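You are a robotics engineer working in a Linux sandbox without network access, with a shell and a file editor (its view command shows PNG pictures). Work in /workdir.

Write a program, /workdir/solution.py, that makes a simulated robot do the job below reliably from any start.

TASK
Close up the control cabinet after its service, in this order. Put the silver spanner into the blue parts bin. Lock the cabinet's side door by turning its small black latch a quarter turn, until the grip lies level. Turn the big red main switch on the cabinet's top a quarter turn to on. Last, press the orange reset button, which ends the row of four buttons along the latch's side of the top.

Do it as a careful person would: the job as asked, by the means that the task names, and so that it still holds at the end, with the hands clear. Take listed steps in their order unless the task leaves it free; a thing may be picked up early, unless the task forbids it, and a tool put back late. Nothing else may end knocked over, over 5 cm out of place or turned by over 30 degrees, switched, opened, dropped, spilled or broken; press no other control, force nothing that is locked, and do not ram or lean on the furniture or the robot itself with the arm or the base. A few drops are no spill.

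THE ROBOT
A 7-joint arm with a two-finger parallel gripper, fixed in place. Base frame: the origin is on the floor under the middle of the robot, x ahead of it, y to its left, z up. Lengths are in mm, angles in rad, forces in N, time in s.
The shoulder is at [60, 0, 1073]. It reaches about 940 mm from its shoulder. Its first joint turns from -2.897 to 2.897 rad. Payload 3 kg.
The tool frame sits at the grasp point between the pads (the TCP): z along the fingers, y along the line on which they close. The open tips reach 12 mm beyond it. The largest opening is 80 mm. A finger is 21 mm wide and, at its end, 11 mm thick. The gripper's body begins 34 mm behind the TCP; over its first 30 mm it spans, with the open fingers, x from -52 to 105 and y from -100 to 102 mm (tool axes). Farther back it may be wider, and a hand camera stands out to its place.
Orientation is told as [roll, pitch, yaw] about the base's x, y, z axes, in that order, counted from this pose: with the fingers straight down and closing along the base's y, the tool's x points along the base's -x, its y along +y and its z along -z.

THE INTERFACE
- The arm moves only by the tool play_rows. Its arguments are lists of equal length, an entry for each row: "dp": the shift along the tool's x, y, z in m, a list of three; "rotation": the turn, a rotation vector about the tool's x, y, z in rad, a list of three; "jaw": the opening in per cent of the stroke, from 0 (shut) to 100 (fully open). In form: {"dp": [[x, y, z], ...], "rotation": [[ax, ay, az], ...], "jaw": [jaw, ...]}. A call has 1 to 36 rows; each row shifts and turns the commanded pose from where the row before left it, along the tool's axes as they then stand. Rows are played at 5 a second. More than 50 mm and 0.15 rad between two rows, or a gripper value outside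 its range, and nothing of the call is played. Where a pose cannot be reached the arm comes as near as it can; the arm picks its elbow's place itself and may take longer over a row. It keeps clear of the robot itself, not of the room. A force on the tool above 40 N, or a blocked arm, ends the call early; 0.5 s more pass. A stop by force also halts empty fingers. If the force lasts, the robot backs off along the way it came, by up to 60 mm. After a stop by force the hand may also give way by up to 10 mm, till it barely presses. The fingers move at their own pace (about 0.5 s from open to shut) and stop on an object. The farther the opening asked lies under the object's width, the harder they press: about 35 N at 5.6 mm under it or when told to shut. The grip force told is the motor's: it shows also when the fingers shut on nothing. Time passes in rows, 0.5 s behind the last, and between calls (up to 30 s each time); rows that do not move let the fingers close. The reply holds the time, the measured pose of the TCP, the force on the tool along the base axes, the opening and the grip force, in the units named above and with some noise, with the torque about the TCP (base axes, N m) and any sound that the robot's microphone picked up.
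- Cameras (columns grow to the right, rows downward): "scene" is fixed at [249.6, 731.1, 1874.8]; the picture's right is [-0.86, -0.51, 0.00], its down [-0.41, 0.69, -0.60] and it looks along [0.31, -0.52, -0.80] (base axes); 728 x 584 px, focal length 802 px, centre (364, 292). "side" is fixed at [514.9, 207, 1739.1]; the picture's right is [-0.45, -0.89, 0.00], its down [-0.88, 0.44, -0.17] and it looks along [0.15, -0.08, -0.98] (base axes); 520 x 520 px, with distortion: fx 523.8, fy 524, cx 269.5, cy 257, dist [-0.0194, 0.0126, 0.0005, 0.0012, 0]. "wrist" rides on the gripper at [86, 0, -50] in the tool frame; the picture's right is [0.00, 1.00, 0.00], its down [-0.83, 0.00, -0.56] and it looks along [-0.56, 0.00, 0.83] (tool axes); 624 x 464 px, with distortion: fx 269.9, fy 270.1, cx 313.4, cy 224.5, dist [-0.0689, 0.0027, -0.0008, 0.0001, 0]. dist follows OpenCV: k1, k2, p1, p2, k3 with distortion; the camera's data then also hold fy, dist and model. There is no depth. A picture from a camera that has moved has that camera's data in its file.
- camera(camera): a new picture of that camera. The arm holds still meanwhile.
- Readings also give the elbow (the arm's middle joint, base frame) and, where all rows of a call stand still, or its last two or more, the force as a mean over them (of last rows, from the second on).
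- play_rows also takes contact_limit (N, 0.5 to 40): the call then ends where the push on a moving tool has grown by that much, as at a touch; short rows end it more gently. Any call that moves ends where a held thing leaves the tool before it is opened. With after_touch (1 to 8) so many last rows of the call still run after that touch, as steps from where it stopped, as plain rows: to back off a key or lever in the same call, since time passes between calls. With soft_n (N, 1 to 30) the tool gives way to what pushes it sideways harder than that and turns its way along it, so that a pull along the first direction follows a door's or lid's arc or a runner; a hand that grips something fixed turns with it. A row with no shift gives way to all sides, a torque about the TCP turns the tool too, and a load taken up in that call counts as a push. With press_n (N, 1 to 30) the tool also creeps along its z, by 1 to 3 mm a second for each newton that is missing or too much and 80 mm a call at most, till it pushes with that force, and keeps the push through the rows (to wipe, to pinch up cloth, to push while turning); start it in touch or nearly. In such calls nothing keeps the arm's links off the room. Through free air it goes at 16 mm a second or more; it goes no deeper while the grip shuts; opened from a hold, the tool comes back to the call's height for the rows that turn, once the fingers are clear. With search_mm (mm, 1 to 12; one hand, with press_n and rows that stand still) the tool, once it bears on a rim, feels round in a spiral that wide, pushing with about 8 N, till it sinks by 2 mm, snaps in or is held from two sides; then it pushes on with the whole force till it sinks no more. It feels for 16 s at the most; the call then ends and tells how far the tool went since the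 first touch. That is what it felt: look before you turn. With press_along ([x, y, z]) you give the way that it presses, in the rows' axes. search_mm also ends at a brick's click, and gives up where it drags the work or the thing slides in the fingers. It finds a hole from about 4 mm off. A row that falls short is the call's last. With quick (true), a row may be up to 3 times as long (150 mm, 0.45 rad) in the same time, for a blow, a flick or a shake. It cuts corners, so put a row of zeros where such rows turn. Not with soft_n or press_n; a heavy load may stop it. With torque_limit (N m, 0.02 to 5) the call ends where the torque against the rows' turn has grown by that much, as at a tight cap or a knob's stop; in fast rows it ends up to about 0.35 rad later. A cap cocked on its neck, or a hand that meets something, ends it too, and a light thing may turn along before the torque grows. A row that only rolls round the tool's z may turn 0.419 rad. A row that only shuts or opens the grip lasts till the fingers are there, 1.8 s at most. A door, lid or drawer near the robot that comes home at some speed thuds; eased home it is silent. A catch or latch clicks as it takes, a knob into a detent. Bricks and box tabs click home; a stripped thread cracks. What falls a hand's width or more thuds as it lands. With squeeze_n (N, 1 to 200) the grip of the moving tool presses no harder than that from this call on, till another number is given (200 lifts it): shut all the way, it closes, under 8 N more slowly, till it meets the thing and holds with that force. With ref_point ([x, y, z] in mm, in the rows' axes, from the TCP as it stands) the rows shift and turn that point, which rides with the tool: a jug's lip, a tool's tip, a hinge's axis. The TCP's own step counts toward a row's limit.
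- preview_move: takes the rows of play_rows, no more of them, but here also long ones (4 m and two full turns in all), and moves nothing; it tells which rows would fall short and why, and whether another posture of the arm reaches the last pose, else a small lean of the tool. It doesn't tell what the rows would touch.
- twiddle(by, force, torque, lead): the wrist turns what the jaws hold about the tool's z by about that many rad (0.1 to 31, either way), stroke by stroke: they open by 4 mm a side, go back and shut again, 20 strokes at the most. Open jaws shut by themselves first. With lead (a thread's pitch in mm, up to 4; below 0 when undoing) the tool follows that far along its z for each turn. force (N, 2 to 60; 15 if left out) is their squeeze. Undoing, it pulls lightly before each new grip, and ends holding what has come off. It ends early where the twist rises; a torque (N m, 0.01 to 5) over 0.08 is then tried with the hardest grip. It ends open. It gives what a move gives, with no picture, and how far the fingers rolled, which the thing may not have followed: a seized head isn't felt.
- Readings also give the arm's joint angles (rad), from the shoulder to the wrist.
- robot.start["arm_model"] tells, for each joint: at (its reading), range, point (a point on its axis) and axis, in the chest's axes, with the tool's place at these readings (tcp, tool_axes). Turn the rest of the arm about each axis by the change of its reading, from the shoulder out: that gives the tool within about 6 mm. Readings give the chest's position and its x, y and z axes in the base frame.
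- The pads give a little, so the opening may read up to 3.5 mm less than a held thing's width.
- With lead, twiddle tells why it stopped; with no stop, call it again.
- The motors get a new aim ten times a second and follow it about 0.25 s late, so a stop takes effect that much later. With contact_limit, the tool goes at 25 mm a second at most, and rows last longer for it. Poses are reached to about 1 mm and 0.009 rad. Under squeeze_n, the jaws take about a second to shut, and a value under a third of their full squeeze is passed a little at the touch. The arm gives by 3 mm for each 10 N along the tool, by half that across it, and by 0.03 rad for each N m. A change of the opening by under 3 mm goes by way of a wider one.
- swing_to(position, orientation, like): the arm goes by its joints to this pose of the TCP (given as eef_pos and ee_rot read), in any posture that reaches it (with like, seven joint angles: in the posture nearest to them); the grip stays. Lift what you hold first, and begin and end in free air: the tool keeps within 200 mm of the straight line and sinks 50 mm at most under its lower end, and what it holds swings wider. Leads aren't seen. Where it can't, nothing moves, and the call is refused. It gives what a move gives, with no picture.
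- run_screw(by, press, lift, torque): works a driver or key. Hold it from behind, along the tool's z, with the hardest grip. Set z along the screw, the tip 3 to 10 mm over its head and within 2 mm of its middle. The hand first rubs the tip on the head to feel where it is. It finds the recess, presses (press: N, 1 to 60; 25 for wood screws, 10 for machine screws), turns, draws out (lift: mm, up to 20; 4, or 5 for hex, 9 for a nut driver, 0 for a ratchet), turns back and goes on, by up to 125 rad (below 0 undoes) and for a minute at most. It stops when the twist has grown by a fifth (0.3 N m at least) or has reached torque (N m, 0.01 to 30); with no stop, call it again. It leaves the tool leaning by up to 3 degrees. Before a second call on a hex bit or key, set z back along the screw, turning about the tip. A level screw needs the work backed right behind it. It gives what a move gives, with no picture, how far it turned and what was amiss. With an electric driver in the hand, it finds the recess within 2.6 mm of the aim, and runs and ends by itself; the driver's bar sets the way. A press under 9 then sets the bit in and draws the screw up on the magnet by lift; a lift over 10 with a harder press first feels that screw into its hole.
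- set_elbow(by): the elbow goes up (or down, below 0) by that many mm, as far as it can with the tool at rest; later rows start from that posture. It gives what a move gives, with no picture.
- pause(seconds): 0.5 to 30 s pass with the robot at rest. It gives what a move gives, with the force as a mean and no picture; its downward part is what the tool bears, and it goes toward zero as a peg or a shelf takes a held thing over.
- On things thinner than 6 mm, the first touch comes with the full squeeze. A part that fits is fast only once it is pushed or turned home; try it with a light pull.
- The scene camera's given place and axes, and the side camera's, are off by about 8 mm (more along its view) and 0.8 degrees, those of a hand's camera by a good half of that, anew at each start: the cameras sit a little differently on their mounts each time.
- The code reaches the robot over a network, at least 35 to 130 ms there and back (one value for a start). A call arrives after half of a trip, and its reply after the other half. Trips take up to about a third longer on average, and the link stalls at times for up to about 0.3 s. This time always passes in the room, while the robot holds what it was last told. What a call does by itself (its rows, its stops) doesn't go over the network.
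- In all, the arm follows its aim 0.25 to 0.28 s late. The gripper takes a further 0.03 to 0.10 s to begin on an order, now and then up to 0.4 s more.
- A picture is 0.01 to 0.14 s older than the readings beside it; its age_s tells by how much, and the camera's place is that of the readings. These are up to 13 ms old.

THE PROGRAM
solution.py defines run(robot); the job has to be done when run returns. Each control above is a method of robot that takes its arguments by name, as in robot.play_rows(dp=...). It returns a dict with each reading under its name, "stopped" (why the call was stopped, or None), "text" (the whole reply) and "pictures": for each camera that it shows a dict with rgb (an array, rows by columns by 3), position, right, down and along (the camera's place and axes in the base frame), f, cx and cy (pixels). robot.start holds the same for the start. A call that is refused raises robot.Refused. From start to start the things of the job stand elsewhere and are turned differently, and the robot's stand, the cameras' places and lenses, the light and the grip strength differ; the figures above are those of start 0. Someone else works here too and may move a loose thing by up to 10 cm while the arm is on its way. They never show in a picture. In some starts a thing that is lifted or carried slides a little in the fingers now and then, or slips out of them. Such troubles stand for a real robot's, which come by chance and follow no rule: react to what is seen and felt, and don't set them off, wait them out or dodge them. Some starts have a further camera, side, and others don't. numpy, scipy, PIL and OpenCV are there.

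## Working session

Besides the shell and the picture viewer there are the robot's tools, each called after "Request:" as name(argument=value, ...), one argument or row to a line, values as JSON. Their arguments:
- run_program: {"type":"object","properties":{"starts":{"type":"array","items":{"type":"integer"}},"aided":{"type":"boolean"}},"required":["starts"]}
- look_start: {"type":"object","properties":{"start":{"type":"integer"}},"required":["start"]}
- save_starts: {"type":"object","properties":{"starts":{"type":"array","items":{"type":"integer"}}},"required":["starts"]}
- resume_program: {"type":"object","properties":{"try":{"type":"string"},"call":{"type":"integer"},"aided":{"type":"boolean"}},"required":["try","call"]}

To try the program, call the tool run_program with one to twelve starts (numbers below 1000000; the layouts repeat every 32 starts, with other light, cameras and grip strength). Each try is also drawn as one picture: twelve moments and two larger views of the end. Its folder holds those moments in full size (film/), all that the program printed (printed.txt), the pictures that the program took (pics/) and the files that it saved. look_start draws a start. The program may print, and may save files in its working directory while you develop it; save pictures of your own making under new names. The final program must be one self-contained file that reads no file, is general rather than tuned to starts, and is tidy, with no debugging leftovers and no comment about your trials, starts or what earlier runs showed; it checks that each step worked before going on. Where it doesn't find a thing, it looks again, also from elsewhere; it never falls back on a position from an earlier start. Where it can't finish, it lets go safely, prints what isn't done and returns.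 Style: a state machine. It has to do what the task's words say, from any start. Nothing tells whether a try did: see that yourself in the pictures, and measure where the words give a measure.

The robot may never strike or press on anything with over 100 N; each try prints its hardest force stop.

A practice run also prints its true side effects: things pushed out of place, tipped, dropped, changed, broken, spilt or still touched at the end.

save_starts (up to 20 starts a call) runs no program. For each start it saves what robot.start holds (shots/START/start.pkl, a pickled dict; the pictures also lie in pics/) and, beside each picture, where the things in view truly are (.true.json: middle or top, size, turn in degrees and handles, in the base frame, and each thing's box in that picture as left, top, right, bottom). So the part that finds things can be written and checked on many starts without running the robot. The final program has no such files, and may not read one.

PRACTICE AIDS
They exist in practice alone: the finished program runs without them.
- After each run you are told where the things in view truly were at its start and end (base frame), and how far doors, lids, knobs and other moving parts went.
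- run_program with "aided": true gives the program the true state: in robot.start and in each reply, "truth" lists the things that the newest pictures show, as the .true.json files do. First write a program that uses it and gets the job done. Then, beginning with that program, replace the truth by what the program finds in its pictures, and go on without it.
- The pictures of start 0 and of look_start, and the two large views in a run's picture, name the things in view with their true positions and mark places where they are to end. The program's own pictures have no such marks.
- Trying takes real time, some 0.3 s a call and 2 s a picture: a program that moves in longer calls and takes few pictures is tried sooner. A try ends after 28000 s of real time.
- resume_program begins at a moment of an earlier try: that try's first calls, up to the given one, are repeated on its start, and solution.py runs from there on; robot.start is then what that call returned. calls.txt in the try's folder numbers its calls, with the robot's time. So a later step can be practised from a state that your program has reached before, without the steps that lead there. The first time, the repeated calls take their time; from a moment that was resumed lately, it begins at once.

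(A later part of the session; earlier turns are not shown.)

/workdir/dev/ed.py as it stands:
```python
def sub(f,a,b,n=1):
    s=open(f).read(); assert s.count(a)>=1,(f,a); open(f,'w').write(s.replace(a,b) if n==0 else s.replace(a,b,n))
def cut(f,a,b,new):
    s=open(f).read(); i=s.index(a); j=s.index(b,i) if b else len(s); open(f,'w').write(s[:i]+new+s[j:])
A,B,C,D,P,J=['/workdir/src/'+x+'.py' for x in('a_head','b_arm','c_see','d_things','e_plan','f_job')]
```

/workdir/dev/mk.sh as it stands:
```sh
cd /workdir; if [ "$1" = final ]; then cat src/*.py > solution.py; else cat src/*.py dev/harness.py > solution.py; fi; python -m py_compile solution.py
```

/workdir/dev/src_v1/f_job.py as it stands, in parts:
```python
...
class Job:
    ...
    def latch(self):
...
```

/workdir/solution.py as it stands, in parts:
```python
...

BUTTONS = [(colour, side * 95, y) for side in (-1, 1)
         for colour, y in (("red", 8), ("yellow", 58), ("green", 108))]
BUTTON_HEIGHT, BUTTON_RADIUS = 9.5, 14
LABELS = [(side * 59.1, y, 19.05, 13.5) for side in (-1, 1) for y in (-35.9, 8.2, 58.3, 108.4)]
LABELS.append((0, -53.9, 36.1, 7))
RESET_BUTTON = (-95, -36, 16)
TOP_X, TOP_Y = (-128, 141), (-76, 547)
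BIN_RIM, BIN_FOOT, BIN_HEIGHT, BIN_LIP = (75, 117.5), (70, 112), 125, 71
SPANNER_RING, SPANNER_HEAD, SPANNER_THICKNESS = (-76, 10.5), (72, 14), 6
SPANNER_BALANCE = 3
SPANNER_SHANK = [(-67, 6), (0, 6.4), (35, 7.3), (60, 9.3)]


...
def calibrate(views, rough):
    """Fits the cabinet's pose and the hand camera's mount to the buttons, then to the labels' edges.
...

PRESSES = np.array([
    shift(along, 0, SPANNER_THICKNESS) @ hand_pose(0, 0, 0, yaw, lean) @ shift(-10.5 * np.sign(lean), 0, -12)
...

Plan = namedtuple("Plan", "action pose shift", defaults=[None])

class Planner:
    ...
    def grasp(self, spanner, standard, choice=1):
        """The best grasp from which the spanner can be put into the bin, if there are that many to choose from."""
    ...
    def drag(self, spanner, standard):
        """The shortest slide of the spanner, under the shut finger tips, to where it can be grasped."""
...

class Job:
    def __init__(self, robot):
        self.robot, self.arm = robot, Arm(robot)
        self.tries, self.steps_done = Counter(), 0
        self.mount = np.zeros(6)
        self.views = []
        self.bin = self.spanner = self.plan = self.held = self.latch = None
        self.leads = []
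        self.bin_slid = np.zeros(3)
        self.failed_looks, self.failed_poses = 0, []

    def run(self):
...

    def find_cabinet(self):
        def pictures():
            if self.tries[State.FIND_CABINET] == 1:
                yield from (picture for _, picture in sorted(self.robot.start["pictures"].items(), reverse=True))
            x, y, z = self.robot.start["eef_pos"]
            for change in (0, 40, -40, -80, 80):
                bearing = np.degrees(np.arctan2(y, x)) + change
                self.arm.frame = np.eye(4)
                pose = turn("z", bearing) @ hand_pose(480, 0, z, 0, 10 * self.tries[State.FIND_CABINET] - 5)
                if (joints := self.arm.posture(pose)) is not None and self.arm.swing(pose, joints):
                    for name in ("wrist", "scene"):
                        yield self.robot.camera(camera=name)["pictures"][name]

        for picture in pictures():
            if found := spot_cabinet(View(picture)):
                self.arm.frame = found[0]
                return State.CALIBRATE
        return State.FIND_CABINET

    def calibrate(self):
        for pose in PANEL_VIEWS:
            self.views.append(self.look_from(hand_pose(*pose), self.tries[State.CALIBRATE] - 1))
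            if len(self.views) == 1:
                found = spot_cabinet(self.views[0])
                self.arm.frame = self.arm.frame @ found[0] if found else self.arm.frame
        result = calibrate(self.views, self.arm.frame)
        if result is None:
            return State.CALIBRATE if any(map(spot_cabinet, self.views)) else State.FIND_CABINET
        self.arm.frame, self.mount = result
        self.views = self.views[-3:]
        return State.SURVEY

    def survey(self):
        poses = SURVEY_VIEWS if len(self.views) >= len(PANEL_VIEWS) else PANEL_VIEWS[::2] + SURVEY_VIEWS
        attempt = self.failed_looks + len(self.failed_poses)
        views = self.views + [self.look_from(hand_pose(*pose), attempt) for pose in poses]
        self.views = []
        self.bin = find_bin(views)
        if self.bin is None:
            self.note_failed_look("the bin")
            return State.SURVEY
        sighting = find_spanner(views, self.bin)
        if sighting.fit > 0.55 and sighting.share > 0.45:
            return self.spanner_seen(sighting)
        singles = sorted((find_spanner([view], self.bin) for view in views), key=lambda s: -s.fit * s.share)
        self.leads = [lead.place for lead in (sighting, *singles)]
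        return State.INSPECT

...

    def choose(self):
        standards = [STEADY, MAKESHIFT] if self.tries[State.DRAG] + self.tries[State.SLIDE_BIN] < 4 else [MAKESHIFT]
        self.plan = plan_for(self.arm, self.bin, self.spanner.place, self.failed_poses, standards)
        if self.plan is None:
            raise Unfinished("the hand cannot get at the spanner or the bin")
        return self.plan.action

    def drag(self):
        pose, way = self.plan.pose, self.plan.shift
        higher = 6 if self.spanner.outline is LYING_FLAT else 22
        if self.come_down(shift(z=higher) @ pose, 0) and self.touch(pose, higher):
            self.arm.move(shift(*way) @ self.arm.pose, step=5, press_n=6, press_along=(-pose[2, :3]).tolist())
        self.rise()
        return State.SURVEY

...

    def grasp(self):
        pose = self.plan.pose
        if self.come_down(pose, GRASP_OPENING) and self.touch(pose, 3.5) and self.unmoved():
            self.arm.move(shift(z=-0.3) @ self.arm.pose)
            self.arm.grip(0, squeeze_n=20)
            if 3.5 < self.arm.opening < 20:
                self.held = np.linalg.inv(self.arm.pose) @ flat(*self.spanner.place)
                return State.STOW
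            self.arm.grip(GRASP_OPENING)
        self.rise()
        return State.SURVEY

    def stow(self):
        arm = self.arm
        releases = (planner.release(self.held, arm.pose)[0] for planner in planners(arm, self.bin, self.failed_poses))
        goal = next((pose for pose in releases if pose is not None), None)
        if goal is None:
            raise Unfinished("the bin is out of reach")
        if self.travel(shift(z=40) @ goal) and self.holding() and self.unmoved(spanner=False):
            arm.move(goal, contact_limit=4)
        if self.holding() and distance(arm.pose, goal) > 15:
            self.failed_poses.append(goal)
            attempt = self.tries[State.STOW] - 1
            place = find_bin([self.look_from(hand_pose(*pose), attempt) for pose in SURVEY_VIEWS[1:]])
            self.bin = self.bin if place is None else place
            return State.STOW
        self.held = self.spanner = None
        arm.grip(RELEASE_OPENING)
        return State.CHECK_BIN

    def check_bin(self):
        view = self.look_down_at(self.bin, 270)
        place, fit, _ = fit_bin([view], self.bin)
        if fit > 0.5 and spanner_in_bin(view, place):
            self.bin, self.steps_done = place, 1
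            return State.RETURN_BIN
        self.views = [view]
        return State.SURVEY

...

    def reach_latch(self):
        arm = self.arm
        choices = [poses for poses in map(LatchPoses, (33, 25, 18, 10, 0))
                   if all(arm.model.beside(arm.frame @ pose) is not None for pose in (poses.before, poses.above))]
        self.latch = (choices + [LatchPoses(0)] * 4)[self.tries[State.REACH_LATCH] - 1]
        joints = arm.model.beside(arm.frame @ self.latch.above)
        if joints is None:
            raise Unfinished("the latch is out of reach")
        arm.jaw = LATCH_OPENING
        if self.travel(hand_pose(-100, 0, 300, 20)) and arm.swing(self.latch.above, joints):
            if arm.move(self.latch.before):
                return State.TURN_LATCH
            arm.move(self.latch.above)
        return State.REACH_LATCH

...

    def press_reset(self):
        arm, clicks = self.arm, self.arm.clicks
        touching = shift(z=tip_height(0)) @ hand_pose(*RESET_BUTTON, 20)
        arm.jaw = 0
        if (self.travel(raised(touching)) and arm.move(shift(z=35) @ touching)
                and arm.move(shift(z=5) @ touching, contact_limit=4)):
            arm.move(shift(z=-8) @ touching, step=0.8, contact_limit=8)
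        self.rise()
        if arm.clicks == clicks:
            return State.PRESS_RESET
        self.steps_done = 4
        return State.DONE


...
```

```bash
cd /workdir; python - <<'EOF'
import sys; sys.path.insert(0,'dev')
from ed import *
def doc(f,head,text,ind=8):
    sub(f,head+'\n',head+'\n'+' '*ind+'"""'+text+'"""\n')
sub(J,'class Job:\n','class Job:\n    """The state machine. Each state is handled by the method of its name, which returns the next state."""\n\n')
doc(J,'    def find_cabinet(self):','Looks for the panel in the first pictures, then all round.')
sub(J,'then all round."""\n        def','then all round."""\n\n        def')
doc(J,'    def calibrate(self):','Measures the cabinet\'s pose from close by.')
doc(J,'    def survey(self):','Finds the bin and the spanner afresh.')
doc(J,'    def choose(self):','Plans to grasp the spanner, or to make that possible first.')
doc(J,'    def drag(self):','Slides the spanner under the shut finger tips to where there is room to grasp it.')
doc(J,'    def grasp(self):','Feels for the top on both sides of the shank, and grips it.')
doc(J,'    def stow(self):','Carries the spanner into the bin\'s mouth and lets go. If the bin has moved, finds it again first.')
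doc(J,'    def check_bin(self):','Goes on only if the spanner is seen in the bin.')
doc(J,'    def reach_latch(self):','Brings the hand down beside the door, to face the latch.')
doc(J,'    def press_reset(self):','Presses the button with the shut fingers, and goes on only if it was heard to click.')
sub(P,'Plan = namedtuple("Plan"','# The state that acts next, the hand\'s pose for it, and how far it is to slide the thing.\nPlan = namedtuple("Plan"')
sub(P,'PRESSES = np.array([','# Finger tips on the spanner, in its frame, and grips on a long wall of the bin, in its frame; the best first.\nPRESSES = np.array([')
sub(A,'''BUTTONS = [(colour, side * 95, y) for side in (-1, 1)
         for colour''','''BUTTONS = [(colour, side * 95, y) for side in (-1, 1)
           for colour''')
sub(A,'''LABELS = [(side * 59.1, y, 19.05, 13.5) for side in (-1, 1) for y in (-35.9, 8.2, 58.3, 108.4)]
LABELS.append((0, -53.9, 36.1, 7))
''','''LABELS = [(0, -53.9, 36.1, 7)] + [(side * 59.1, y, 19.05, 13.5)  # centre x, y and half sizes
                                  for side in (-1, 1) for y in (-35.9, 8.2, 58.3, 108.4)]
''')
sub(A,'''BIN_RIM, BIN_FOOT, BIN_HEIGHT, BIN_LIP = (75, 117.5), (70, 112), 125, 71
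SPANNER_RING, SPANNER_HEAD, SPANNER_THICKNESS = (-76, 10.5), (72, 14), 6
SPANNER_BALANCE = 3
SPANNER_SHANK = [(-67, 6), (0, 6.4), (35, 7.3), (60, 9.3)]
''','''BIN_RIM, BIN_FOOT = (75, 117.5), (70, 112)  # half sizes
BIN_HEIGHT, BIN_LIP = 125, 71
SPANNER_RING, SPANNER_HEAD = (-76, 10.5), (72, 14)  # place along the spanner, and half its width there
SPANNER_SHANK = [(-67, 6), (0, 6.4), (35, 7.3), (60, 9.3)]
SPANNER_THICKNESS, SPANNER_BALANCE = 6, 3
''')
EOF
sh dev/mk.sh final; awk 'length>120{print FILENAME":"FNR": "length": "$0}' solution.py; sed -n 1,36p solution.py; grep -n "truth\|open(\|pickle\|harness" solution.py; wc solution.py
```

```text
"""Close up the control cabinet: stow the spanner, lock the door, switch on, press reset.

Lengths are in mm and poses are 4 x 4 matrices. Once the cabinet is found, all work is
done in the cabinet frame: origin on the top under the main switch, x across the top away
from the latch's door, y along the rows of buttons toward the free end of the top, z up.
"""
import contextlib
import functools
import itertools
import warnings
from collections import Counter, namedtuple
from enum import Enum, auto

import cv2
import numpy as np
from scipy.optimize import least_squares
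from scipy.spatial.transform import Rotation

# ---------------------------------------------------------------- shapes of the things

BUTTONS = [(colour, side * 95, y) for side in (-1, 1)
           for colour, y in (("red", 8), ("yellow", 58), ("green", 108))]
BUTTON_HEIGHT, BUTTON_RADIUS = 9.5, 14
LABELS = [(0, -53.9, 36.1, 7)] + [(side * 59.1, y, 19.05, 13.5)  # centre x, y and half sizes
                                  for side in (-1, 1) for y in (-35.9, 8.2, 58.3, 108.4)]
RESET_BUTTON = (-95, -36, 16)
TOP_X, TOP_Y = (-128, 141), (-76, 547)
BIN_RIM, BIN_FOOT = (75, 117.5), (70, 112)  # half sizes
BIN_HEIGHT, BIN_LIP = 125, 71
SPANNER_RING, SPANNER_HEAD = (-76, 10.5), (72, 14)  # place along the spanner, and half its width there
SPANNER_SHANK = [(-67, 6), (0, 6.4), (35, 7.3), (60, 9.3)]
SPANNER_THICKNESS, SPANNER_BALANCE = 6, 3


class Unfinished(Exception):
    """The job cannot be carried on; the message says why."""
 1401  8264 68871 solution.py
```

Request:
run_program(
  starts=[224,225,226,227,228,229,230,231,232,233,234],
  aided=false,
)

```text
start 224: the program ran to its end; ended at 198 s after 98 calls; force stops 0; side effects: none; picture: runs/034_start224/film.png
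truly, at the start (base frame, mm): spanner middle [820.0, 149.0, 734.0], turned 116.0 degrees; parts bin middle [915.0, 245.0, 792.0], turned -135.0 degrees; cabinet latch middle [498.0, 122.0, 602.0], turned to 0.0 degrees (shut 0.0, open 90.0); main switch middle [623.0, 35.0, 753.0], turned to 0.0 degrees (shut 0.0, open 90.0); reset button middle [530.0, 75.0, 743.0], slid to -0.0 (shut 0.0, open 4.0); belt stop button middle [561.0, 106.0, 738.0], slid to -0.0 (shut 0.0, open 4.0); belt back button middle [597.0, 141.0, 738.0], slid to -0.0 (shut 0.0, open 4.0); belt start button middle [632.0, 177.0, 738.0], slid to -0.0 (shut 0.0, open 4.0)
truly, at the end (base frame, mm): spanner middle [930.0, 228.0, 738.0], turned 158.0 degrees; parts bin middle [916.0, 244.0, 792.0], turned -135.0 degrees; cabinet latch middle [496.0, 120.0, 600.0], turned to 89.8 degrees (shut 0.0, open 90.0); main switch middle [624.0, 33.0, 753.0], turned to 90.0 degrees (shut 0.0, open 90.0); reset button middle [530.0, 75.0, 743.0], slid to -0.0 (shut 0.0, open 4.0); belt stop button middle [561.0, 106.0, 738.0], slid to -0.0 (shut 0.0, open 4.0); belt back button middle [597.0, 141.0, 738.0], slid to -0.0 (shut 0.0, open 4.0); belt start button middle [632.0, 177.0, 738.0], slid to -0.0 (shut 0.0, open 4.0); vacuum on button middle [665.0, -59.0, 743.0], slid to -0.0 (shut 0.0, open 4.0); vacuum off button middle [696.0, -28.0, 738.0], slid to -0.0 (shut 0.0, open 4.0); lift down button middle [731.0, 7.0, 738.0], slid to -0.0 (shut 0.0, open 4.0); lift up button middle [767.0, 42.0, 738.0], slid to -0.0 (shut 0.0, open 4.0); control pendant middle [529.0, -52.0, 602.0], turned -45.0 degrees; pendant power button middle [600.0, -154.0, 667.0], slid to -0.0 (shut 0.0, open 3.0); emergency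 stop middle [585.0, -169.0, 613.0], slid to 0.0 (shut 0.0, open 7.0)
truly, parts that move: cabinet latch turns from 0 (shut) to 90 (open) degrees: 0 at the start, 0 to 89.8 on the way, 89.8 at the end; main switch turns from 0 (shut) to 90 (open) degrees: 0 at the start, 0 to 90 on the way, 90 at the end; reset button slides from 0 (shut) to 4 (open) mm: -0 at the start, -0 to 2.8 on the way, -0 at the end; belt stop button slides from 0 (shut) to 4 (open) mm: -0 at the start, -0 to -0 on the way, -0 at the end; belt back button slides from 0 (shut) to 4 (open) mm: -0 at the start, -0 to -0 on the way, -0 at the end; belt start button slides from 0 (shut) to 4 (open) mm: -0 at the start, -0 to -0 on the way, -0 at the end; vacuum off button slides from 0 (shut) to 4 (open) mm: -0 at the start, -0 to -0 on the way, -0 at the end; lift down button slides from 0 (shut) to 4 (open) mm: -0 at the start, -0 to -0 on the way, -0 at the end
FIND_CABINET
CALIBRATE
SURVEY
CHOOSE
DRAG
SURVEY
CHOOSE
GRASP
STOW
CHECK_BIN
RETURN_BIN
REACH_LATCH
TURN_LATCH
TURN_LATCH
REACH_SWITCH
TURN_SWITCH
TURN_SWITCH
PRESS_RESET
The cabinet is closed up.

start 225: the program ran to its end; ended at 218 s after 109 calls; force stops 0; side effects: none; picture: runs/034_start225/film.png
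truly, at the start (base frame, mm): spanner middle [606.0, 444.0, 734.0], turned -179.0 degrees; parts bin middle [661.0, 650.0, 792.0], turned -177.0 degrees; cabinet latch middle [516.0, 188.0, 602.0], turned to 0.0 degrees (shut 0.0, open 90.0); main switch middle [666.0, 215.0, 753.0], turned to 0.0 degrees (shut 0.0, open 90.0); reset button middle [572.0, 178.0, 743.0], slid to -0.0 (shut 0.0, open 4.0)
truly, at the end (base frame, mm): spanner middle [647.0, 656.0, 738.0], turned 113.0 degrees; parts bin middle [662.0, 652.0, 792.0], turned -177.0 degrees; cabinet latch middle [516.0, 186.0, 600.0], turned to 89.7 degrees (shut 0.0, open 90.0); main switch middle [668.0, 215.0, 753.0], turned to 90.0 degrees (shut 0.0, open 90.0); reset button middle [572.0, 178.0, 743.0], slid to -0.0 (shut 0.0, open 4.0); belt stop button middle [572.0, 222.0, 738.0], slid to -0.0 (shut 0.0, open 4.0); belt back button middle [572.0, 272.0, 738.0], slid to -0.0 (shut 0.0, open 4.0); belt start button middle [572.0, 322.0, 738.0], slid to -0.0 (shut 0.0, open 4.0); vacuum on button middle [762.0, 178.0, 743.0], slid to -0.0 (shut 0.0, open 4.0); vacuum off button middle [762.0, 222.0, 738.0], slid to -0.0 (shut 0.0, open 4.0); lift down button middle [762.0, 272.0, 738.0], slid to -0.0 (shut 0.0, open 4.0); lift up button middle [762.0, 322.0, 738.0], slid to -0.0 (shut 0.0, open 4.0); control pendant middle [661.0, 88.0, 602.0], turned 0.0 degrees; emergency stop middle [783.0, 44.0, 613.0], slid to 0.0 (shut 0.0, open 7.0)
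truly, parts that move: cabinet latch turns from 0 (shut) to 90 (open) degrees: 0 at the start, 0 to 89.7 on the way, 89.7 at the end; main switch turns from 0 (shut) to 90 (open) degrees: 0 at the start, 0 to 90 on the way, 90 at the end; reset button slides from 0 (shut) to 4 (open) mm: -0 at the start, -0 to 4 on the way, -0 at the end; vacuum off button slides from 0 (shut) to 4 (open) mm: -0 at the start, -0 to -0 on the way, -0 at the end; belt stop button slides from 0 (shut) to 4 (open) mm: -0 at the start, -0 to -0 on the way, -0 at the end; vacuum on button slides from 0 (shut) to 4 (open) mm: -0 at the start, -0 to -0 on the way, -0 at the end; lift down button slides from 0 (shut) to 4 (open) mm: -0 at the start, -0 to -0 on the way, -0 at the end; belt back button slides from 0 (shut) to 4 (open) mm: -0 at the start, -0 to -0 on the way, -0 at the end
FIND_CABINET
CALIBRATE
SURVEY
CHOOSE
DRAG
SURVEY
CHOOSE
GRASP
STOW
CHECK_BIN
RETURN_BIN
REACH_LATCH
TURN_LATCH
TURN_LATCH
REACH_SWITCH
TURN_SWITCH
TURN_SWITCH
PRESS_RESET
The cabinet is closed up.

start 226: the program ran to its end; ended at 147 s after 74 calls; force stops 0; side effects: none; picture: runs/034_start226/film.png
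truly, at the start (base frame, mm): spanner middle [743.0, 59.0, 734.0], turned 165.0 degrees; parts bin middle [899.0, 169.0, 792.0], turned 32.0 degrees; cabinet latch middle [498.0, -19.0, 602.0], turned to 0.0 degrees (shut 0.0, open 90.0); main switch middle [623.0, -107.0, 753.0], turned to 0.0 degrees (shut 0.0, open 90.0); reset button middle [530.0, -66.0, 743.0], slid to -0.0 (shut 0.0, open 4.0); belt stop button middle [561.0, -35.0, 738.0], slid to -0.0 (shut 0.0, open 4.0); belt back button middle [597.0, 0.0, 738.0], slid to -0.0 (shut 0.0, open 4.0); vacuum on button middle [665.0, -201.0, 743.0], slid to -0.0 (shut 0.0, open 4.0); belt start button middle [632.0, 36.0, 738.0], slid to -0.0 (shut 0.0, open 4.0)
truly, at the end (base frame, mm): spanner middle [921.0, 151.0, 738.0], turned 144.0 degrees; parts bin middle [899.0, 169.0, 792.0], turned 32.0 degrees; cabinet latch middle [496.0, -21.0, 600.0], turned to 90.0 degrees (shut 0.0, open 90.0); main switch middle [624.0, -108.0, 753.0], turned to 90.0 degrees (shut 0.0, open 90.0); reset button middle [530.0, -66.0, 743.0], slid to -0.0 (shut 0.0, open 4.0); belt stop button middle [561.0, -35.0, 738.0], slid to -0.0 (shut 0.0, open 4.0); belt back button middle [597.0, 0.0, 738.0], slid to -0.0 (shut 0.0, open 4.0); belt start button middle [632.0, 36.0, 738.0], slid to -0.0 (shut 0.0, open 4.0); vacuum on button middle [665.0, -201.0, 743.0], slid to -0.0 (shut 0.0, open 4.0); vacuum off button middle [696.0, -169.0, 738.0], slid to -0.0 (shut 0.0, open 4.0); lift down button middle [731.0, -134.0, 738.0], slid to -0.0 (shut 0.0, open 4.0); lift up button middle [767.0, -99.0, 738.0], slid to -0.0 (shut 0.0, open 4.0); control pendant middle [529.0, -193.0, 602.0], turned -45.0 degrees; emergency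 stop middle [585.0, -310.0, 613.0], slid to 0.0 (shut 0.0, open 7.0)
truly, parts that move: cabinet latch turns from 0 (shut) to 90 (open) degrees: 0 at the start, 0 to 90 on the way, 90 at the end; main switch turns from 0 (shut) to 90 (open) degrees: 0 at the start, 0 to 90 on the way, 90 at the end; reset button slides from 0 (shut) to 4 (open) mm: -0 at the start, -0 to 2.9 on the way, -0 at the end; belt stop button slides from 0 (shut) to 4 (open) mm: -0 at the start, -0 to -0 on the way, -0 at the end; belt back button slides from 0 (shut) to 4 (open) mm: -0 at the start, -0 to -0 on the way, -0 at the end; vacuum on button slides from 0 (shut) to 4 (open) mm: -0 at the start, -0 to -0 on the way, -0 at the end; belt start button slides from 0 (shut) to 4 (open) mm: -0 at the start, -0 to -0 on the way, -0 at the end; vacuum off button slides from 0 (shut) to 4 (open) mm: -0 at the start, -0 to -0 on the way, -0 at the end
FIND_CABINET
CALIBRATE
SURVEY
CHOOSE
GRASP
STOW
CHECK_BIN
RETURN_BIN
REACH_LATCH
TURN_LATCH
TURN_LATCH
REACH_SWITCH
TURN_SWITCH
TURN_SWITCH
PRESS_RESET
The cabinet is closed up.

start 227: the program ran to its end; ended at 245 s after 125 calls; force stops 0; side effects: none; picture: runs/034_start227/film.png
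truly, at the start (base frame, mm): spanner middle [167.0, 752.0, 734.0], turned -97.0 degrees; parts bin middle [13.0, 885.0, 792.0], turned 111.0 degrees; cabinet latch middle [232.0, 498.0, 602.0], turned to 0.0 degrees (shut 0.0, open 90.0); main switch middle [319.0, 623.0, 753.0], turned to 0.0 degrees (shut 0.0, open 90.0); reset button middle [279.0, 530.0, 743.0], slid to -0.0 (shut 0.0, open 4.0)
truly, at the end (base frame, mm): spanner middle [29.0, 882.0, 738.0], turned 24.0 degrees; parts bin middle [13.0, 885.0, 792.0], turned 111.0 degrees; cabinet latch middle [233.0, 496.0, 600.0], turned to 90.0 degrees (shut 0.0, open 90.0); main switch middle [320.0, 624.0, 753.0], turned to 90.0 degrees (shut 0.0, open 90.0); reset button middle [279.0, 530.0, 743.0], slid to -0.0 (shut 0.0, open 4.0); belt stop button middle [248.0, 561.0, 738.0], slid to -0.0 (shut 0.0, open 4.0); belt back button middle [212.0, 597.0, 738.0], slid to -0.0 (shut 0.0, open 4.0); belt start button middle [177.0, 632.0, 738.0], slid to -0.0 (shut 0.0, open 4.0); vacuum on button middle [413.0, 665.0, 743.0], slid to -0.0 (shut 0.0, open 4.0); vacuum off button middle [382.0, 696.0, 738.0], slid to -0.0 (shut 0.0, open 4.0); lift down button middle [347.0, 731.0, 738.0], slid to -0.0 (shut 0.0, open 4.0); lift up button middle [311.0, 766.0, 738.0], slid to -0.0 (shut 0.0, open 4.0); control pendant middle [406.0, 529.0, 602.0], turned 45.0 degrees; pendant power button middle [507.0, 600.0, 667.0], slid to -0.0 (shut 0.0, open 3.0); emergency stop middle [522.0, 585.0, 613.0], slid to 0.0 (shut 0.0, open 7.0)
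truly, parts that move: cabinet latch turns from 0 (shut) to 90 (open) degrees: 0 at the start, 0 to 90 on the way, 90 at the end; main switch turns from 0 (shut) to 90 (open) degrees: 0 at the start, 0 to 90 on the way, 90 at the end; reset button slides from 0 (shut) to 4 (open) mm: -0 at the start, -0 to 2.8 on the way, -0 at the end; belt stop button slides from 0 (shut) to 4 (open) mm: -0 at the start, -0 to -0 on the way, -0 at the end; belt back button slides from 0 (shut) to 4 (open) mm: -0 at the start, -0 to -0 on the way, -0 at the end; vacuum off button slides from 0 (shut) to 4 (open) mm: -0 at the start, -0 to -0 on the way, -0 at the end; lift down button slides from 0 (shut) to 4 (open) mm: -0 at the start, -0 to -0 on the way, -0 at the end; vacuum on button slides from 0 (shut) to 4 (open) mm: -0 at the start, -0 to -0 on the way, -0 at the end
FIND_CABINET
CALIBRATE
SURVEY
CHOOSE
GRASP
SURVEY
CHOOSE
DRAG
SURVEY
CHOOSE
GRASP
STOW
CHECK_BIN
RETURN_BIN
REACH_LATCH
TURN_LATCH
TURN_LATCH
REACH_SWITCH
TURN_SWITCH
TURN_SWITCH
PRESS_RESET
The cabinet is closed up.

start 228: the program ran to its end; ended at 244 s after 126 calls; force stops 0; side effects: none; picture: runs/034_start228/film.png
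truly, at the start (base frame, mm): spanner middle [465.0, 660.0, 734.0], turned 0.0 degrees; parts bin middle [422.0, 835.0, 792.0], turned 6.0 degrees; cabinet latch middle [266.0, 438.0, 602.0], turned to 0.0 degrees (shut 0.0, open 90.0); main switch middle [416.0, 465.0, 753.0], turned to 0.0 degrees (shut 0.0, open 90.0); reset button middle [322.0, 428.0, 743.0], slid to -0.0 (shut 0.0, open 4.0); belt stop button middle [322.0, 472.0, 738.0], slid to -0.0 (shut 0.0, open 4.0); vacuum on button middle [512.0, 428.0, 743.0], slid to -0.0 (shut 0.0, open 4.0); belt back button middle [322.0, 522.0, 738.0], slid to -0.0 (shut 0.0, open 4.0); vacuum off button middle [512.0, 472.0, 738.0], slid to -0.0 (shut 0.0, open 4.0); belt start button middle [322.0, 572.0, 738.0], slid to -0.0 (shut 0.0, open 4.0)
truly, at the end (base frame, mm): spanner middle [377.0, 895.0, 738.0], turned 94.0 degrees; parts bin middle [390.0, 878.0, 792.0], turned 5.0 degrees; cabinet latch middle [266.0, 436.0, 600.0], turned to 89.5 degrees (shut 0.0, open 90.0); main switch middle [418.0, 465.0, 753.0], turned to 90.0 degrees (shut 0.0, open 90.0); reset button middle [322.0, 428.0, 743.0], slid to -0.0 (shut 0.0, open 4.0); belt stop button middle [322.0, 472.0, 738.0], slid to -0.0 (shut 0.0, open 4.0); belt back button middle [322.0, 522.0, 738.0], slid to -0.0 (shut 0.0, open 4.0); belt start button middle [322.0, 572.0, 738.0], slid to -0.0 (shut 0.0, open 4.0); vacuum on button middle [512.0, 428.0, 743.0], slid to -0.0 (shut 0.0, open 4.0); vacuum off button middle [512.0, 472.0, 738.0], slid to -0.0 (shut 0.0, open 4.0); lift down button middle [512.0, 522.0, 738.0], slid to -0.0 (shut 0.0, open 4.0); lift up button middle [512.0, 572.0, 738.0], slid to -0.0 (shut 0.0, open 4.0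); control pendant middle [411.0, 338.0, 602.0], turned 0.0 degrees; emergency stop middle [533.0, 294.0, 613.0], slid to 0.0 (shut 0.0, open 7.0)
truly, parts that move: cabinet latch turns from 0 (shut) to 90 (open) degrees: 0 at the start, 0 to 89.6 on the way, 89.5 at the end; main switch turns from 0 (shut) to 90 (open) degrees: 0 at the start, 0 to 90 on the way, 90 at the end; reset button slides from 0 (shut) to 4 (open) mm: -0 at the start, -0 to 2.7 on the way, -0 at the end; belt stop button slides from 0 (shut) to 4 (open) mm: -0 at the start, -0 to -0 on the way, -0 at the end; vacuum on button slides from 0 (shut) to 4 (open) mm: -0 at the start, -0 to -0 on the way, -0 at the end; belt back button slides from 0 (shut) to 4 (open) mm: -0 at the start, -0 to -0 on the way, -0 at the end; vacuum off button slides from 0 (shut) to 4 (open) mm: -0 at the start, -0 to -0 on the way, -0 at the end; belt start button slides from 0 (shut) to 4 (open) mm: -0 at the start, -0 to -0 on the way, -0 at the end
FIND_CABINET
CALIBRATE
SURVEY
CHOOSE
SLIDE_BIN
SURVEY
CHOOSE
DRAG
SURVEY
CHOOSE
GRASP
STOW
CHECK_BIN
RETURN_BIN
REACH_LATCH
TURN_LATCH
TURN_LATCH
REACH_SWITCH
TURN_SWITCH
TURN_SWITCH
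PRESS_RESET
The cabinet is closed up.

start 229: the program ran to its end; ended at 218 s after 112 calls; force stops 0; side effects: none; picture: runs/034_start229/film.png
truly, at the start (base frame, mm): spanner middle [323.0, 710.0, 734.0], turned 0.0 degrees; parts bin middle [334.0, 885.0, 792.0], turned -54.0 degrees; cabinet latch middle [216.0, 488.0, 602.0], turned to 0.0 degrees (shut 0.0, open 90.0); main switch middle [366.0, 515.0, 753.0], turned to 0.0 degrees (shut 0.0, open 90.0); reset button middle [272.0, 478.0, 743.0], slid to -0.0 (shut 0.0, open 4.0); vacuum on button middle [462.0, 478.0, 743.0], slid to -0.0 (shut 0.0, open 4.0); belt stop button middle [272.0, 522.0, 738.0], slid to -0.0 (shut 0.0, open 4.0); vacuum off button middle [462.0, 522.0, 738.0], slid to -0.0 (shut 0.0, open 4.0); belt back button middle [272.0, 572.0, 738.0], slid to -0.0 (shut 0.0, open 4.0); lift down button middle [462.0, 572.0, 738.0], slid to -0.0 (shut 0.0, open 4.0); pendant power button middle [483.0, 366.0, 667.0], slid to -0.0 (shut 0.0, open 3.0); belt start button middle [272.0, 622.0, 738.0], slid to -0.0 (shut 0.0, open 4.0)
truly, at the end (base frame, mm): spanner middle [353.0, 904.0, 738.0], turned 54.0 degrees; parts bin middle [335.0, 885.0, 792.0], turned -54.0 degrees; cabinet latch middle [216.0, 486.0, 600.0], turned to 89.9 degrees (shut 0.0, open 90.0); main switch middle [368.0, 515.0, 753.0], turned to 90.0 degrees (shut 0.0, open 90.0); reset button middle [272.0, 478.0, 743.0], slid to -0.0 (shut 0.0, open 4.0); belt stop button middle [272.0, 522.0, 738.0], slid to -0.0 (shut 0.0, open 4.0); belt back button middle [272.0, 572.0, 738.0], slid to -0.0 (shut 0.0, open 4.0); belt start button middle [272.0, 622.0, 738.0], slid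 to -0.0 (shut 0.0, open 4.0); vacuum on button middle [462.0, 478.0, 743.0], slid to -0.0 (shut 0.0, open 4.0); vacuum off button middle [462.0, 522.0, 738.0], slid to -0.0 (shut 0.0, open 4.0); lift down button middle [462.0, 572.0, 738.0], slid to -0.0 (shut 0.0, open 4.0); lift up button middle [462.0, 622.0, 738.0], slid to -0.0 (shut 0.0, open 4.0); control pendant middle [361.0, 388.0, 602.0], turned 0.0 degrees; pendant power button middle [483.0, 366.0, 667.0], slid to -0.0 (shut 0.0, open 3.0); emergency stop middle [483.0, 344.0, 613.0], slid to 0.0 (shut 0.0, open 7.0)
truly, parts that move: cabinet latch turns from 0 (shut) to 90 (open) degrees: 0 at the start, 0 to 90 on the way, 89.9 at the end; main switch turns from 0 (shut) to 90 (open) degrees: 0 at the start, 0 to 90 on the way, 90 at the end; reset button slides from 0 (shut) to 4 (open) mm: -0 at the start, -0 to 2.7 on the way, -0 at the end; vacuum on button slides from 0 (shut) to 4 (open) mm: -0 at the start, -0 to -0 on the way, -0 at the end; belt stop button slides from 0 (shut) to 4 (open) mm: -0 at the start, -0 to -0 on the way, -0 at the end; vacuum off button slides from 0 (shut) to 4 (open) mm: -0 at the start, -0 to -0 on the way, -0 at the end; belt back button slides from 0 (shut) to 4 (open) mm: -0 at the start, -0 to -0 on the way, -0 at the end; lift down button slides from 0 (shut) to 4 (open) mm: -0 at the start, -0 to -0 on the way, -0 at the end
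FIND_CABINET
CALIBRATE
SURVEY
CHOOSE
DRAG
SURVEY
CHOOSE
GRASP
STOW
CHECK_BIN
RETURN_BIN
REACH_LATCH
TURN_LATCH
TURN_LATCH
REACH_SWITCH
TURN_SWITCH
TURN_SWITCH
PRESS_RESET
The cabinet is closed up.

start 230: the program ran to its end; ended at 341 s after 172 calls; force stops 0; side effects: none; picture: runs/034_start230/film.png
truly, at the start (base frame, mm): spanner middle [420.0, 629.0, 734.0], turned 0.0 degrees; parts bin middle [457.0, 815.0, 792.0], turned 38.0 degrees; cabinet latch middle [266.0, 438.0, 602.0], turned to 0.0 degrees (shut 0.0, open 90.0); main switch middle [416.0, 465.0, 753.0], turned to 0.0 degrees (shut 0.0, open 90.0); reset button middle [322.0, 428.0, 743.0], slid to -0.0 (shut 0.0, open 4.0); belt stop button middle [322.0, 472.0, 738.0], slid to -0.0 (shut 0.0, open 4.0); belt back button middle [322.0, 522.0, 738.0], slid to -0.0 (shut 0.0, open 4.0); belt start button middle [322.0, 572.0, 738.0], slid to -0.0 (shut 0.0, open 4.0); vacuum on button middle [512.0, 428.0, 743.0], slid to -0.0 (shut 0.0, open 4.0); vacuum off button middle [512.0, 472.0, 738.0], slid to -0.0 (shut 0.0, open 4.0)
truly, at the end (base frame, mm): spanner middle [422.0, 816.0, 738.0], turned -40.0 degrees; parts bin middle [459.0, 817.0, 792.0], turned 38.0 degrees; cabinet latch middle [266.0, 436.0, 600.0], turned to 89.8 degrees (shut 0.0, open 90.0); main switch middle [418.0, 465.0, 753.0], turned to 90.0 degrees (shut 0.0, open 90.0); reset button middle [322.0, 428.0, 743.0], slid to -0.0 (shut 0.0, open 4.0); belt stop button middle [322.0, 472.0, 738.0], slid to -0.0 (shut 0.0, open 4.0); belt back button middle [322.0, 522.0, 738.0], slid to -0.0 (shut 0.0, open 4.0); belt start button middle [322.0, 572.0, 738.0], slid to -0.0 (shut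 0.0, open 4.0); vacuum on button middle [512.0, 428.0, 743.0], slid to -0.0 (shut 0.0, open 4.0); vacuum off button middle [512.0, 472.0, 738.0], slid to -0.0 (shut 0.0, open 4.0); lift down button middle [512.0, 522.0, 738.0], slid to -0.0 (shut 0.0, open 4.0); lift up button middle [512.0, 572.0, 738.0], slid to -0.0 (shut 0.0, open 4.0); control pendant middle [411.0, 338.0, 602.0], turned 0.0 degrees; emergency stop middle [533.0, 294.0, 613.0], slid to 0.0 (shut 0.0, open 7.0)
truly, parts that move: cabinet latch turns from 0 (shut) to 90 (open) degrees: 0 at the start, 0 to 89.8 on the way, 89.8 at the end; main switch turns from 0 (shut) to 90 (open) degrees: 0 at the start, 0 to 90 on the way, 90 at the end; reset button slides from 0 (shut) to 4 (open) mm: -0 at the start, -0 to 2.7 on the way, -0 at the end; belt stop button slides from 0 (shut) to 4 (open) mm: -0 at the start, -0 to -0 on the way, -0 at the end; belt back button slides from 0 (shut) to 4 (open) mm: -0 at the start, -0 to -0 on the way, -0 at the end; belt start button slides from 0 (shut) to 4 (open) mm: -0 at the start, -0 to -0 on the way, -0 at the end; vacuum on button slides from 0 (shut) to 4 (open) mm: -0 at the start, -0 to -0 on the way, -0 at the end; vacuum off button slides from 0 (shut) to 4 (open) mm: -0 at the start, -0 to -0 on the way, -0 at the end
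FIND_CABINET
CALIBRATE
SURVEY
CHOOSE
DRAG
SURVEY
CHOOSE
SLIDE_BIN
SURVEY
CHOOSE
DRAG
SURVEY
CHOOSE
GRASP
STOW
CHECK_BIN
RETURN_BIN
CHECK_BIN
RETURN_BIN
REACH_LATCH
TURN_LATCH
TURN_LATCH
REACH_SWITCH
TURN_SWITCH
TURN_SWITCH
PRESS_RESET
The cabinet is closed up.

start 231: the program ran to its end; ended at 204 s after 104 calls; force stops 1, the hardest at 40 N; side effects: none; picture: runs/034_start231/film.png
truly, at the start (base frame, mm): spanner middle [800.0, 27.0, 734.0], turned -54.0 degrees; parts bin middle [873.0, 171.0, 792.0], turned 34.0 degrees; cabinet latch middle [498.0, -19.0, 602.0], turned to -0.0 degrees (shut 0.0, open 90.0); main switch middle [623.0, -107.0, 753.0], turned to 0.0 degrees (shut 0.0, open 90.0); reset button middle [530.0, -66.0, 743.0], slid to -0.0 (shut 0.0, open 4.0)
truly, at the end (base frame, mm): spanner middle [878.0, 170.0, 738.0], turned -40.0 degrees; parts bin middle [874.0, 173.0, 793.0], turned 35.0 degrees; cabinet latch middle [496.0, -21.0, 600.0], turned to 89.8 degrees (shut 0.0, open 90.0); main switch middle [624.0, -108.0, 753.0], turned to 90.0 degrees (shut 0.0, open 90.0); reset button middle [530.0, -66.0, 743.0], slid to -0.0 (shut 0.0, open 4.0); belt stop button middle [561.0, -35.0, 738.0], slid to -0.0 (shut 0.0, open 4.0); belt back button middle [597.0, 0.0, 738.0], slid to -0.0 (shut 0.0, open 4.0); belt start button middle [632.0, 36.0, 738.0], slid to -0.0 (shut 0.0, open 4.0); vacuum on button middle [665.0, -201.0, 743.0], slid to -0.0 (shut 0.0, open 4.0); vacuum off button middle [696.0, -169.0, 738.0], slid to -0.0 (shut 0.0, open 4.0); lift down button middle [731.0, -134.0, 738.0], slid to -0.0 (shut 0.0, open 4.0); lift up button middle [767.0, -99.0, 738.0], slid to -0.0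 (shut 0.0, open 4.0); control pendant middle [529.0, -193.0, 602.0], turned -45.0 degrees; emergency stop middle [585.0, -310.0, 613.0], slid to 0.0 (shut 0.0, open 7.0)
truly, parts that move: cabinet latch turns from 0 (shut) to 90 (open) degrees: -0 at the start, -0 to 89.8 on the way, 89.8 at the end; main switch turns from 0 (shut) to 90 (open) degrees: 0 at the start, 0 to 90 on the way, 90 at the end; reset button slides from 0 (shut) to 4 (open) mm: -0 at the start, -0 to 2.9 on the way, -0 at the end; belt stop button slides from 0 (shut) to 4 (open) mm: -0 at the start, -0 to -0 on the way, -0 at the end; belt back button slides from 0 (shut) to 4 (open) mm: -0 at the start, -0 to -0 on the way, -0 at the end; vacuum off button slides from 0 (shut) to 4 (open) mm: -0 at the start, -0 to -0 on the way, -0 at the end; lift down button slides from 0 (shut) to 4 (open) mm: -0 at the start, -0 to -0 on the way, -0 at the end; vacuum on button slides from 0 (shut) to 4 (open) mm: -0 at the start, -0 to -0 on the way, -0 at the end
FIND_CABINET
CALIBRATE
SURVEY
CHOOSE
DRAG
SURVEY
CHOOSE
GRASP
STOW
CHECK_BIN
RETURN_BIN
REACH_LATCH
TURN_LATCH
TURN_LATCH
REACH_SWITCH
TURN_SWITCH
TURN_SWITCH
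PRESS_RESET
The cabinet is closed up.

start 232: the program ran to its end; ended at 218 s after 104 calls; force stops 0; side effects: none; picture: runs/034_start232/film.png
truly, at the start (base frame, mm): spanner middle [693.0, 510.0, 734.0], turned 0.0 degrees; parts bin middle [644.0, 685.0, 792.0], turned -126.0 degrees; cabinet latch middle [516.0, 288.0, 602.0], turned to 0.0 degrees (shut 0.0, open 90.0); main switch middle [666.0, 315.0, 753.0], turned to 0.0 degrees (shut 0.0, open 90.0); reset button middle [572.0, 278.0, 743.0], slid to -0.0 (shut 0.0, open 4.0); belt stop button middle [572.0, 322.0, 738.0], slid to -0.0 (shut 0.0, open 4.0)
truly, at the end (base frame, mm): spanner middle [679.0, 723.0, 738.0], turned 146.0 degrees; parts bin middle [644.0, 685.0, 792.0], turned -126.0 degrees; cabinet latch middle [516.0, 286.0, 600.0], turned to 89.8 degrees (shut 0.0, open 90.0); main switch middle [668.0, 315.0, 753.0], turned to 90.0 degrees (shut 0.0, open 90.0); reset button middle [572.0, 278.0, 743.0], slid to -0.0 (shut 0.0, open 4.0); belt stop button middle [572.0, 322.0, 738.0], slid to -0.0 (shut 0.0, open 4.0); belt back button middle [572.0, 372.0, 738.0], slid to -0.0 (shut 0.0, open 4.0); belt start button middle [572.0, 422.0, 738.0], slid to -0.0 (shut 0.0, open 4.0); vacuum on button middle [762.0, 278.0, 743.0], slid to -0.0 (shut 0.0, open 4.0); vacuum off button middle [762.0, 322.0, 738.0], slid to -0.0 (shut 0.0, open 4.0); lift down button middle [762.0, 372.0, 738.0], slid to -0.0 (shut 0.0, open 4.0); lift up button middle [762.0, 422.0, 738.0], slid to -0.0 (shut 0.0, open 4.0); control pendant middle [661.0, 188.0, 602.0], turned 0.0 degrees; pendant power button middle [783.0, 166.0, 667.0], slid to -0.0 (shut 0.0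, open 3.0); emergency stop middle [783.0, 144.0, 613.0], slid to 0.0 (shut 0.0, open 7.0)
truly, parts that move: cabinet latch turns from 0 (shut) to 90 (open) degrees: 0 at the start, 0 to 89.8 on the way, 89.8 at the end; main switch turns from 0 (shut) to 90 (open) degrees: 0 at the start, 0 to 90 on the way, 90 at the end; reset button slides from 0 (shut) to 4 (open) mm: -0 at the start, -0 to 2.7 on the way, -0 at the end; belt stop button slides from 0 (shut) to 4 (open) mm: -0 at the start, -0 to -0 on the way, -0 at the end; vacuum off button slides from 0 (shut) to 4 (open) mm: -0 at the start, -0 to -0 on the way, -0 at the end; vacuum on button slides from 0 (shut) to 4 (open) mm: -0 at the start, -0 to -0 on the way, -0 at the end; lift down button slides from 0 (shut) to 4 (open) mm: -0 at the start, -0 to -0 on the way, -0 at the end; belt back button slides from 0 (shut) to 4 (open) mm: -0 at the start, -0 to -0 on the way, -0 at the end
FIND_CABINET
CALIBRATE
SURVEY
CHOOSE
DRAG
SURVEY
CHOOSE
GRASP
STOW
STOW
CHECK_BIN
RETURN_BIN
REACH_LATCH
TURN_LATCH
TURN_LATCH
REACH_SWITCH
TURN_SWITCH
TURN_SWITCH
PRESS_RESET
The cabinet is closed up.

start 233: the program ran to its end; ended at 254 s after 131 calls; force stops 0; side effects: none; picture: runs/034_start233/film.png
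truly, at the start (base frame, mm): spanner middle [620.0, 426.0, 734.0], turned 0.0 degrees; parts bin middle [647.0, 532.0, 792.0], turned -89.0 degrees; cabinet latch middle [466.0, 238.0, 602.0], turned to 0.0 degrees (shut 0.0, open 90.0); main switch middle [616.0, 265.0, 753.0], turned to 0.0 degrees (shut 0.0, open 90.0); reset button middle [522.0, 228.0, 743.0], slid to -0.0 (shut 0.0, open 4.0)
truly, at the end (base frame, mm): spanner middle [657.0, 535.0, 738.0], turned 14.0 degrees; parts bin middle [646.0, 533.0, 792.0], turned -90.0 degrees; cabinet latch middle [466.0, 236.0, 600.0], turned to 90.0 degrees (shut 0.0, open 90.0); main switch middle [618.0, 265.0, 753.0], turned to 90.0 degrees (shut 0.0, open 90.0); reset button middle [522.0, 228.0, 743.0], slid to -0.0 (shut 0.0, open 4.0); belt stop button middle [522.0, 272.0, 738.0], slid to -0.0 (shut 0.0, open 4.0); belt back button middle [522.0, 322.0, 738.0], slid to -0.0 (shut 0.0, open 4.0); belt start button middle [522.0, 372.0, 738.0], slid to -0.0 (shut 0.0, open 4.0); vacuum on button middle [712.0, 228.0, 743.0], slid to -0.0 (shut 0.0, open 4.0); vacuum off button middle [712.0, 272.0, 738.0], slid to -0.0 (shut 0.0, open 4.0); lift down button middle [712.0, 322.0, 738.0], slid to -0.0 (shut 0.0, open 4.0); lift up button middle [712.0, 372.0, 738.0], slid to -0.0 (shut 0.0, open 4.0); control pendant middle [611.0, 138.0, 602.0], turned 0.0 degrees; pendant power button middle [733.0, 116.0, 667.0], slid to -0.0 (shut 0.0, open 3.0); emergency stop middle [733.0, 94.0, 613.0], slid to 0.0 (shut 0.0, open 7.0)
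truly, parts that move: cabinet latch turns from 0 (shut) to 90 (open) degrees: 0 at the start, 0 to 90 on the way, 90 at the end; main switch turns from 0 (shut) to 90 (open) degrees: 0 at the start, 0 to 90 on the way, 90 at the end; reset button slides from 0 (shut) to 4 (open) mm: -0 at the start, -0 to 2.8 on the way, -0 at the end; belt stop button slides from 0 (shut) to 4 (open) mm: -0 at the start, -0 to -0 on the way, -0 at the end; vacuum off button slides from 0 (shut) to 4 (open) mm: -0 at the start, -0 to -0 on the way, -0 at the end; vacuum on button slides from 0 (shut) to 4 (open) mm: -0 at the start, -0 to -0 on the way, -0 at the end; belt back button slides from 0 (shut) to 4 (open) mm: -0 at the start, -0 to -0 on the way, -0 at the end; lift down button slides from 0 (shut) to 4 (open) mm: -0 at the start, -0 to -0 on the way, -0 at the end
FIND_CABINET
CALIBRATE
SURVEY
CHOOSE
SLIDE_BIN
SURVEY
CHOOSE
GRASP
STOW
CHECK_BIN
RETURN_BIN
CHECK_BIN
RETURN_BIN
REACH_LATCH
TURN_LATCH
TURN_LATCH
REACH_SWITCH
TURN_SWITCH
TURN_SWITCH
PRESS_RESET
The cabinet is closed up.

start 234: the program ran to its end; ended at 200 s after 105 calls; force stops 0; side effects: none; picture: runs/034_start234/film.png
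truly, at the start (base frame, mm): spanner middle [750.0, -51.0, 734.0], turned -9.0 degrees; parts bin middle [915.0, 33.0, 792.0], turned -135.0 degrees; cabinet latch middle [498.0, -90.0, 602.0], turned to 0.0 degrees (shut 0.0, open 90.0); main switch middle [623.0, -177.0, 753.0], turned to 0.0 degrees (shut 0.0, open 90.0); reset button middle [530.0, -137.0, 743.0], slid to -0.0 (shut 0.0, open 4.0)
truly, at the end (base frame, mm): spanner middle [915.0, 33.0, 738.0], turned -31.0 degrees; parts bin middle [915.0, 33.0, 792.0], turned -135.0 degrees; cabinet latch middle [496.0, -91.0, 600.0], turned to 89.9 degrees (shut 0.0, open 90.0); main switch middle [624.0, -179.0, 753.0], turned to 90.0 degrees (shut 0.0, open 90.0); reset button middle [530.0, -137.0, 743.0], slid to -0.0 (shut 0.0, open 4.0); belt stop button middle [561.0, -106.0, 738.0], slid to -0.0 (shut 0.0, open 4.0); belt back button middle [597.0, -70.0, 738.0], slid to -0.0 (shut 0.0, open 4.0); belt start button middle [632.0, -35.0, 738.0], slid to -0.0 (shut 0.0, open 4.0); vacuum on button middle [665.0, -271.0, 743.0], slid to -0.0 (shut 0.0, open 4.0); vacuum off button middle [696.0, -240.0, 738.0], slid to -0.0 (shut 0.0, open 4.0); lift down button middle [731.0, -205.0, 738.0], slid to -0.0 (shut 0.0, open 4.0); lift up button middle [767.0, -169.0, 738.0], slid to -0.0 (shut 0.0, open 4.0); control pendant middle [529.0, -264.0, 602.0], turned -45.0 degrees; pendant power button middle [600.0, -366.0, 667.0], slid to -0.0 (shut 0.0, open 3.0); emergency stop middle [585.0, -381.0, 613.0], slid to 0.0 (shut 0.0, open 7.0)
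truly, parts that move: cabinet latch turns from 0 (shut) to 90 (open) degrees: 0 at the start, 0 to 89.9 on the way, 89.9 at the end; main switch turns from 0 (shut) to 90 (open) degrees: 0 at the start, 0 to 90 on the way, 90 at the end; reset button slides from 0 (shut) to 4 (open) mm: -0 at the start, -0 to 2.9 on the way, -0 at the end; vacuum off button slides from 0 (shut) to 4 (open) mm: -0 at the start, -0 to -0 on the way, -0 at the end; belt stop button slides from 0 (shut) to 4 (open) mm: -0 at the start, -0 to -0 on the way, -0 at the end; vacuum on button slides from 0 (shut) to 4 (open) mm: -0 at the start, -0 to -0 on the way, -0 at the end; lift down button slides from 0 (shut) to 4 (open) mm: -0 at the start, -0 to -0 on the way, -0 at the end; belt back button slides from 0 (shut) to 4 (open) mm: -0 at the start, -0 to -0 on the way, -0 at the end
FIND_CABINET
CALIBRATE
SURVEY
CHOOSE
GRASP
STOW
CHECK_BIN
SURVEY
CHOOSE
GRASP
STOW
CHECK_BIN
RETURN_BIN
REACH_LATCH
TURN_LATCH
TURN_LATCH
REACH_SWITCH
TURN_SWITCH
TURN_SWITCH
PRESS_RESET
The cabinet is closed up.
```

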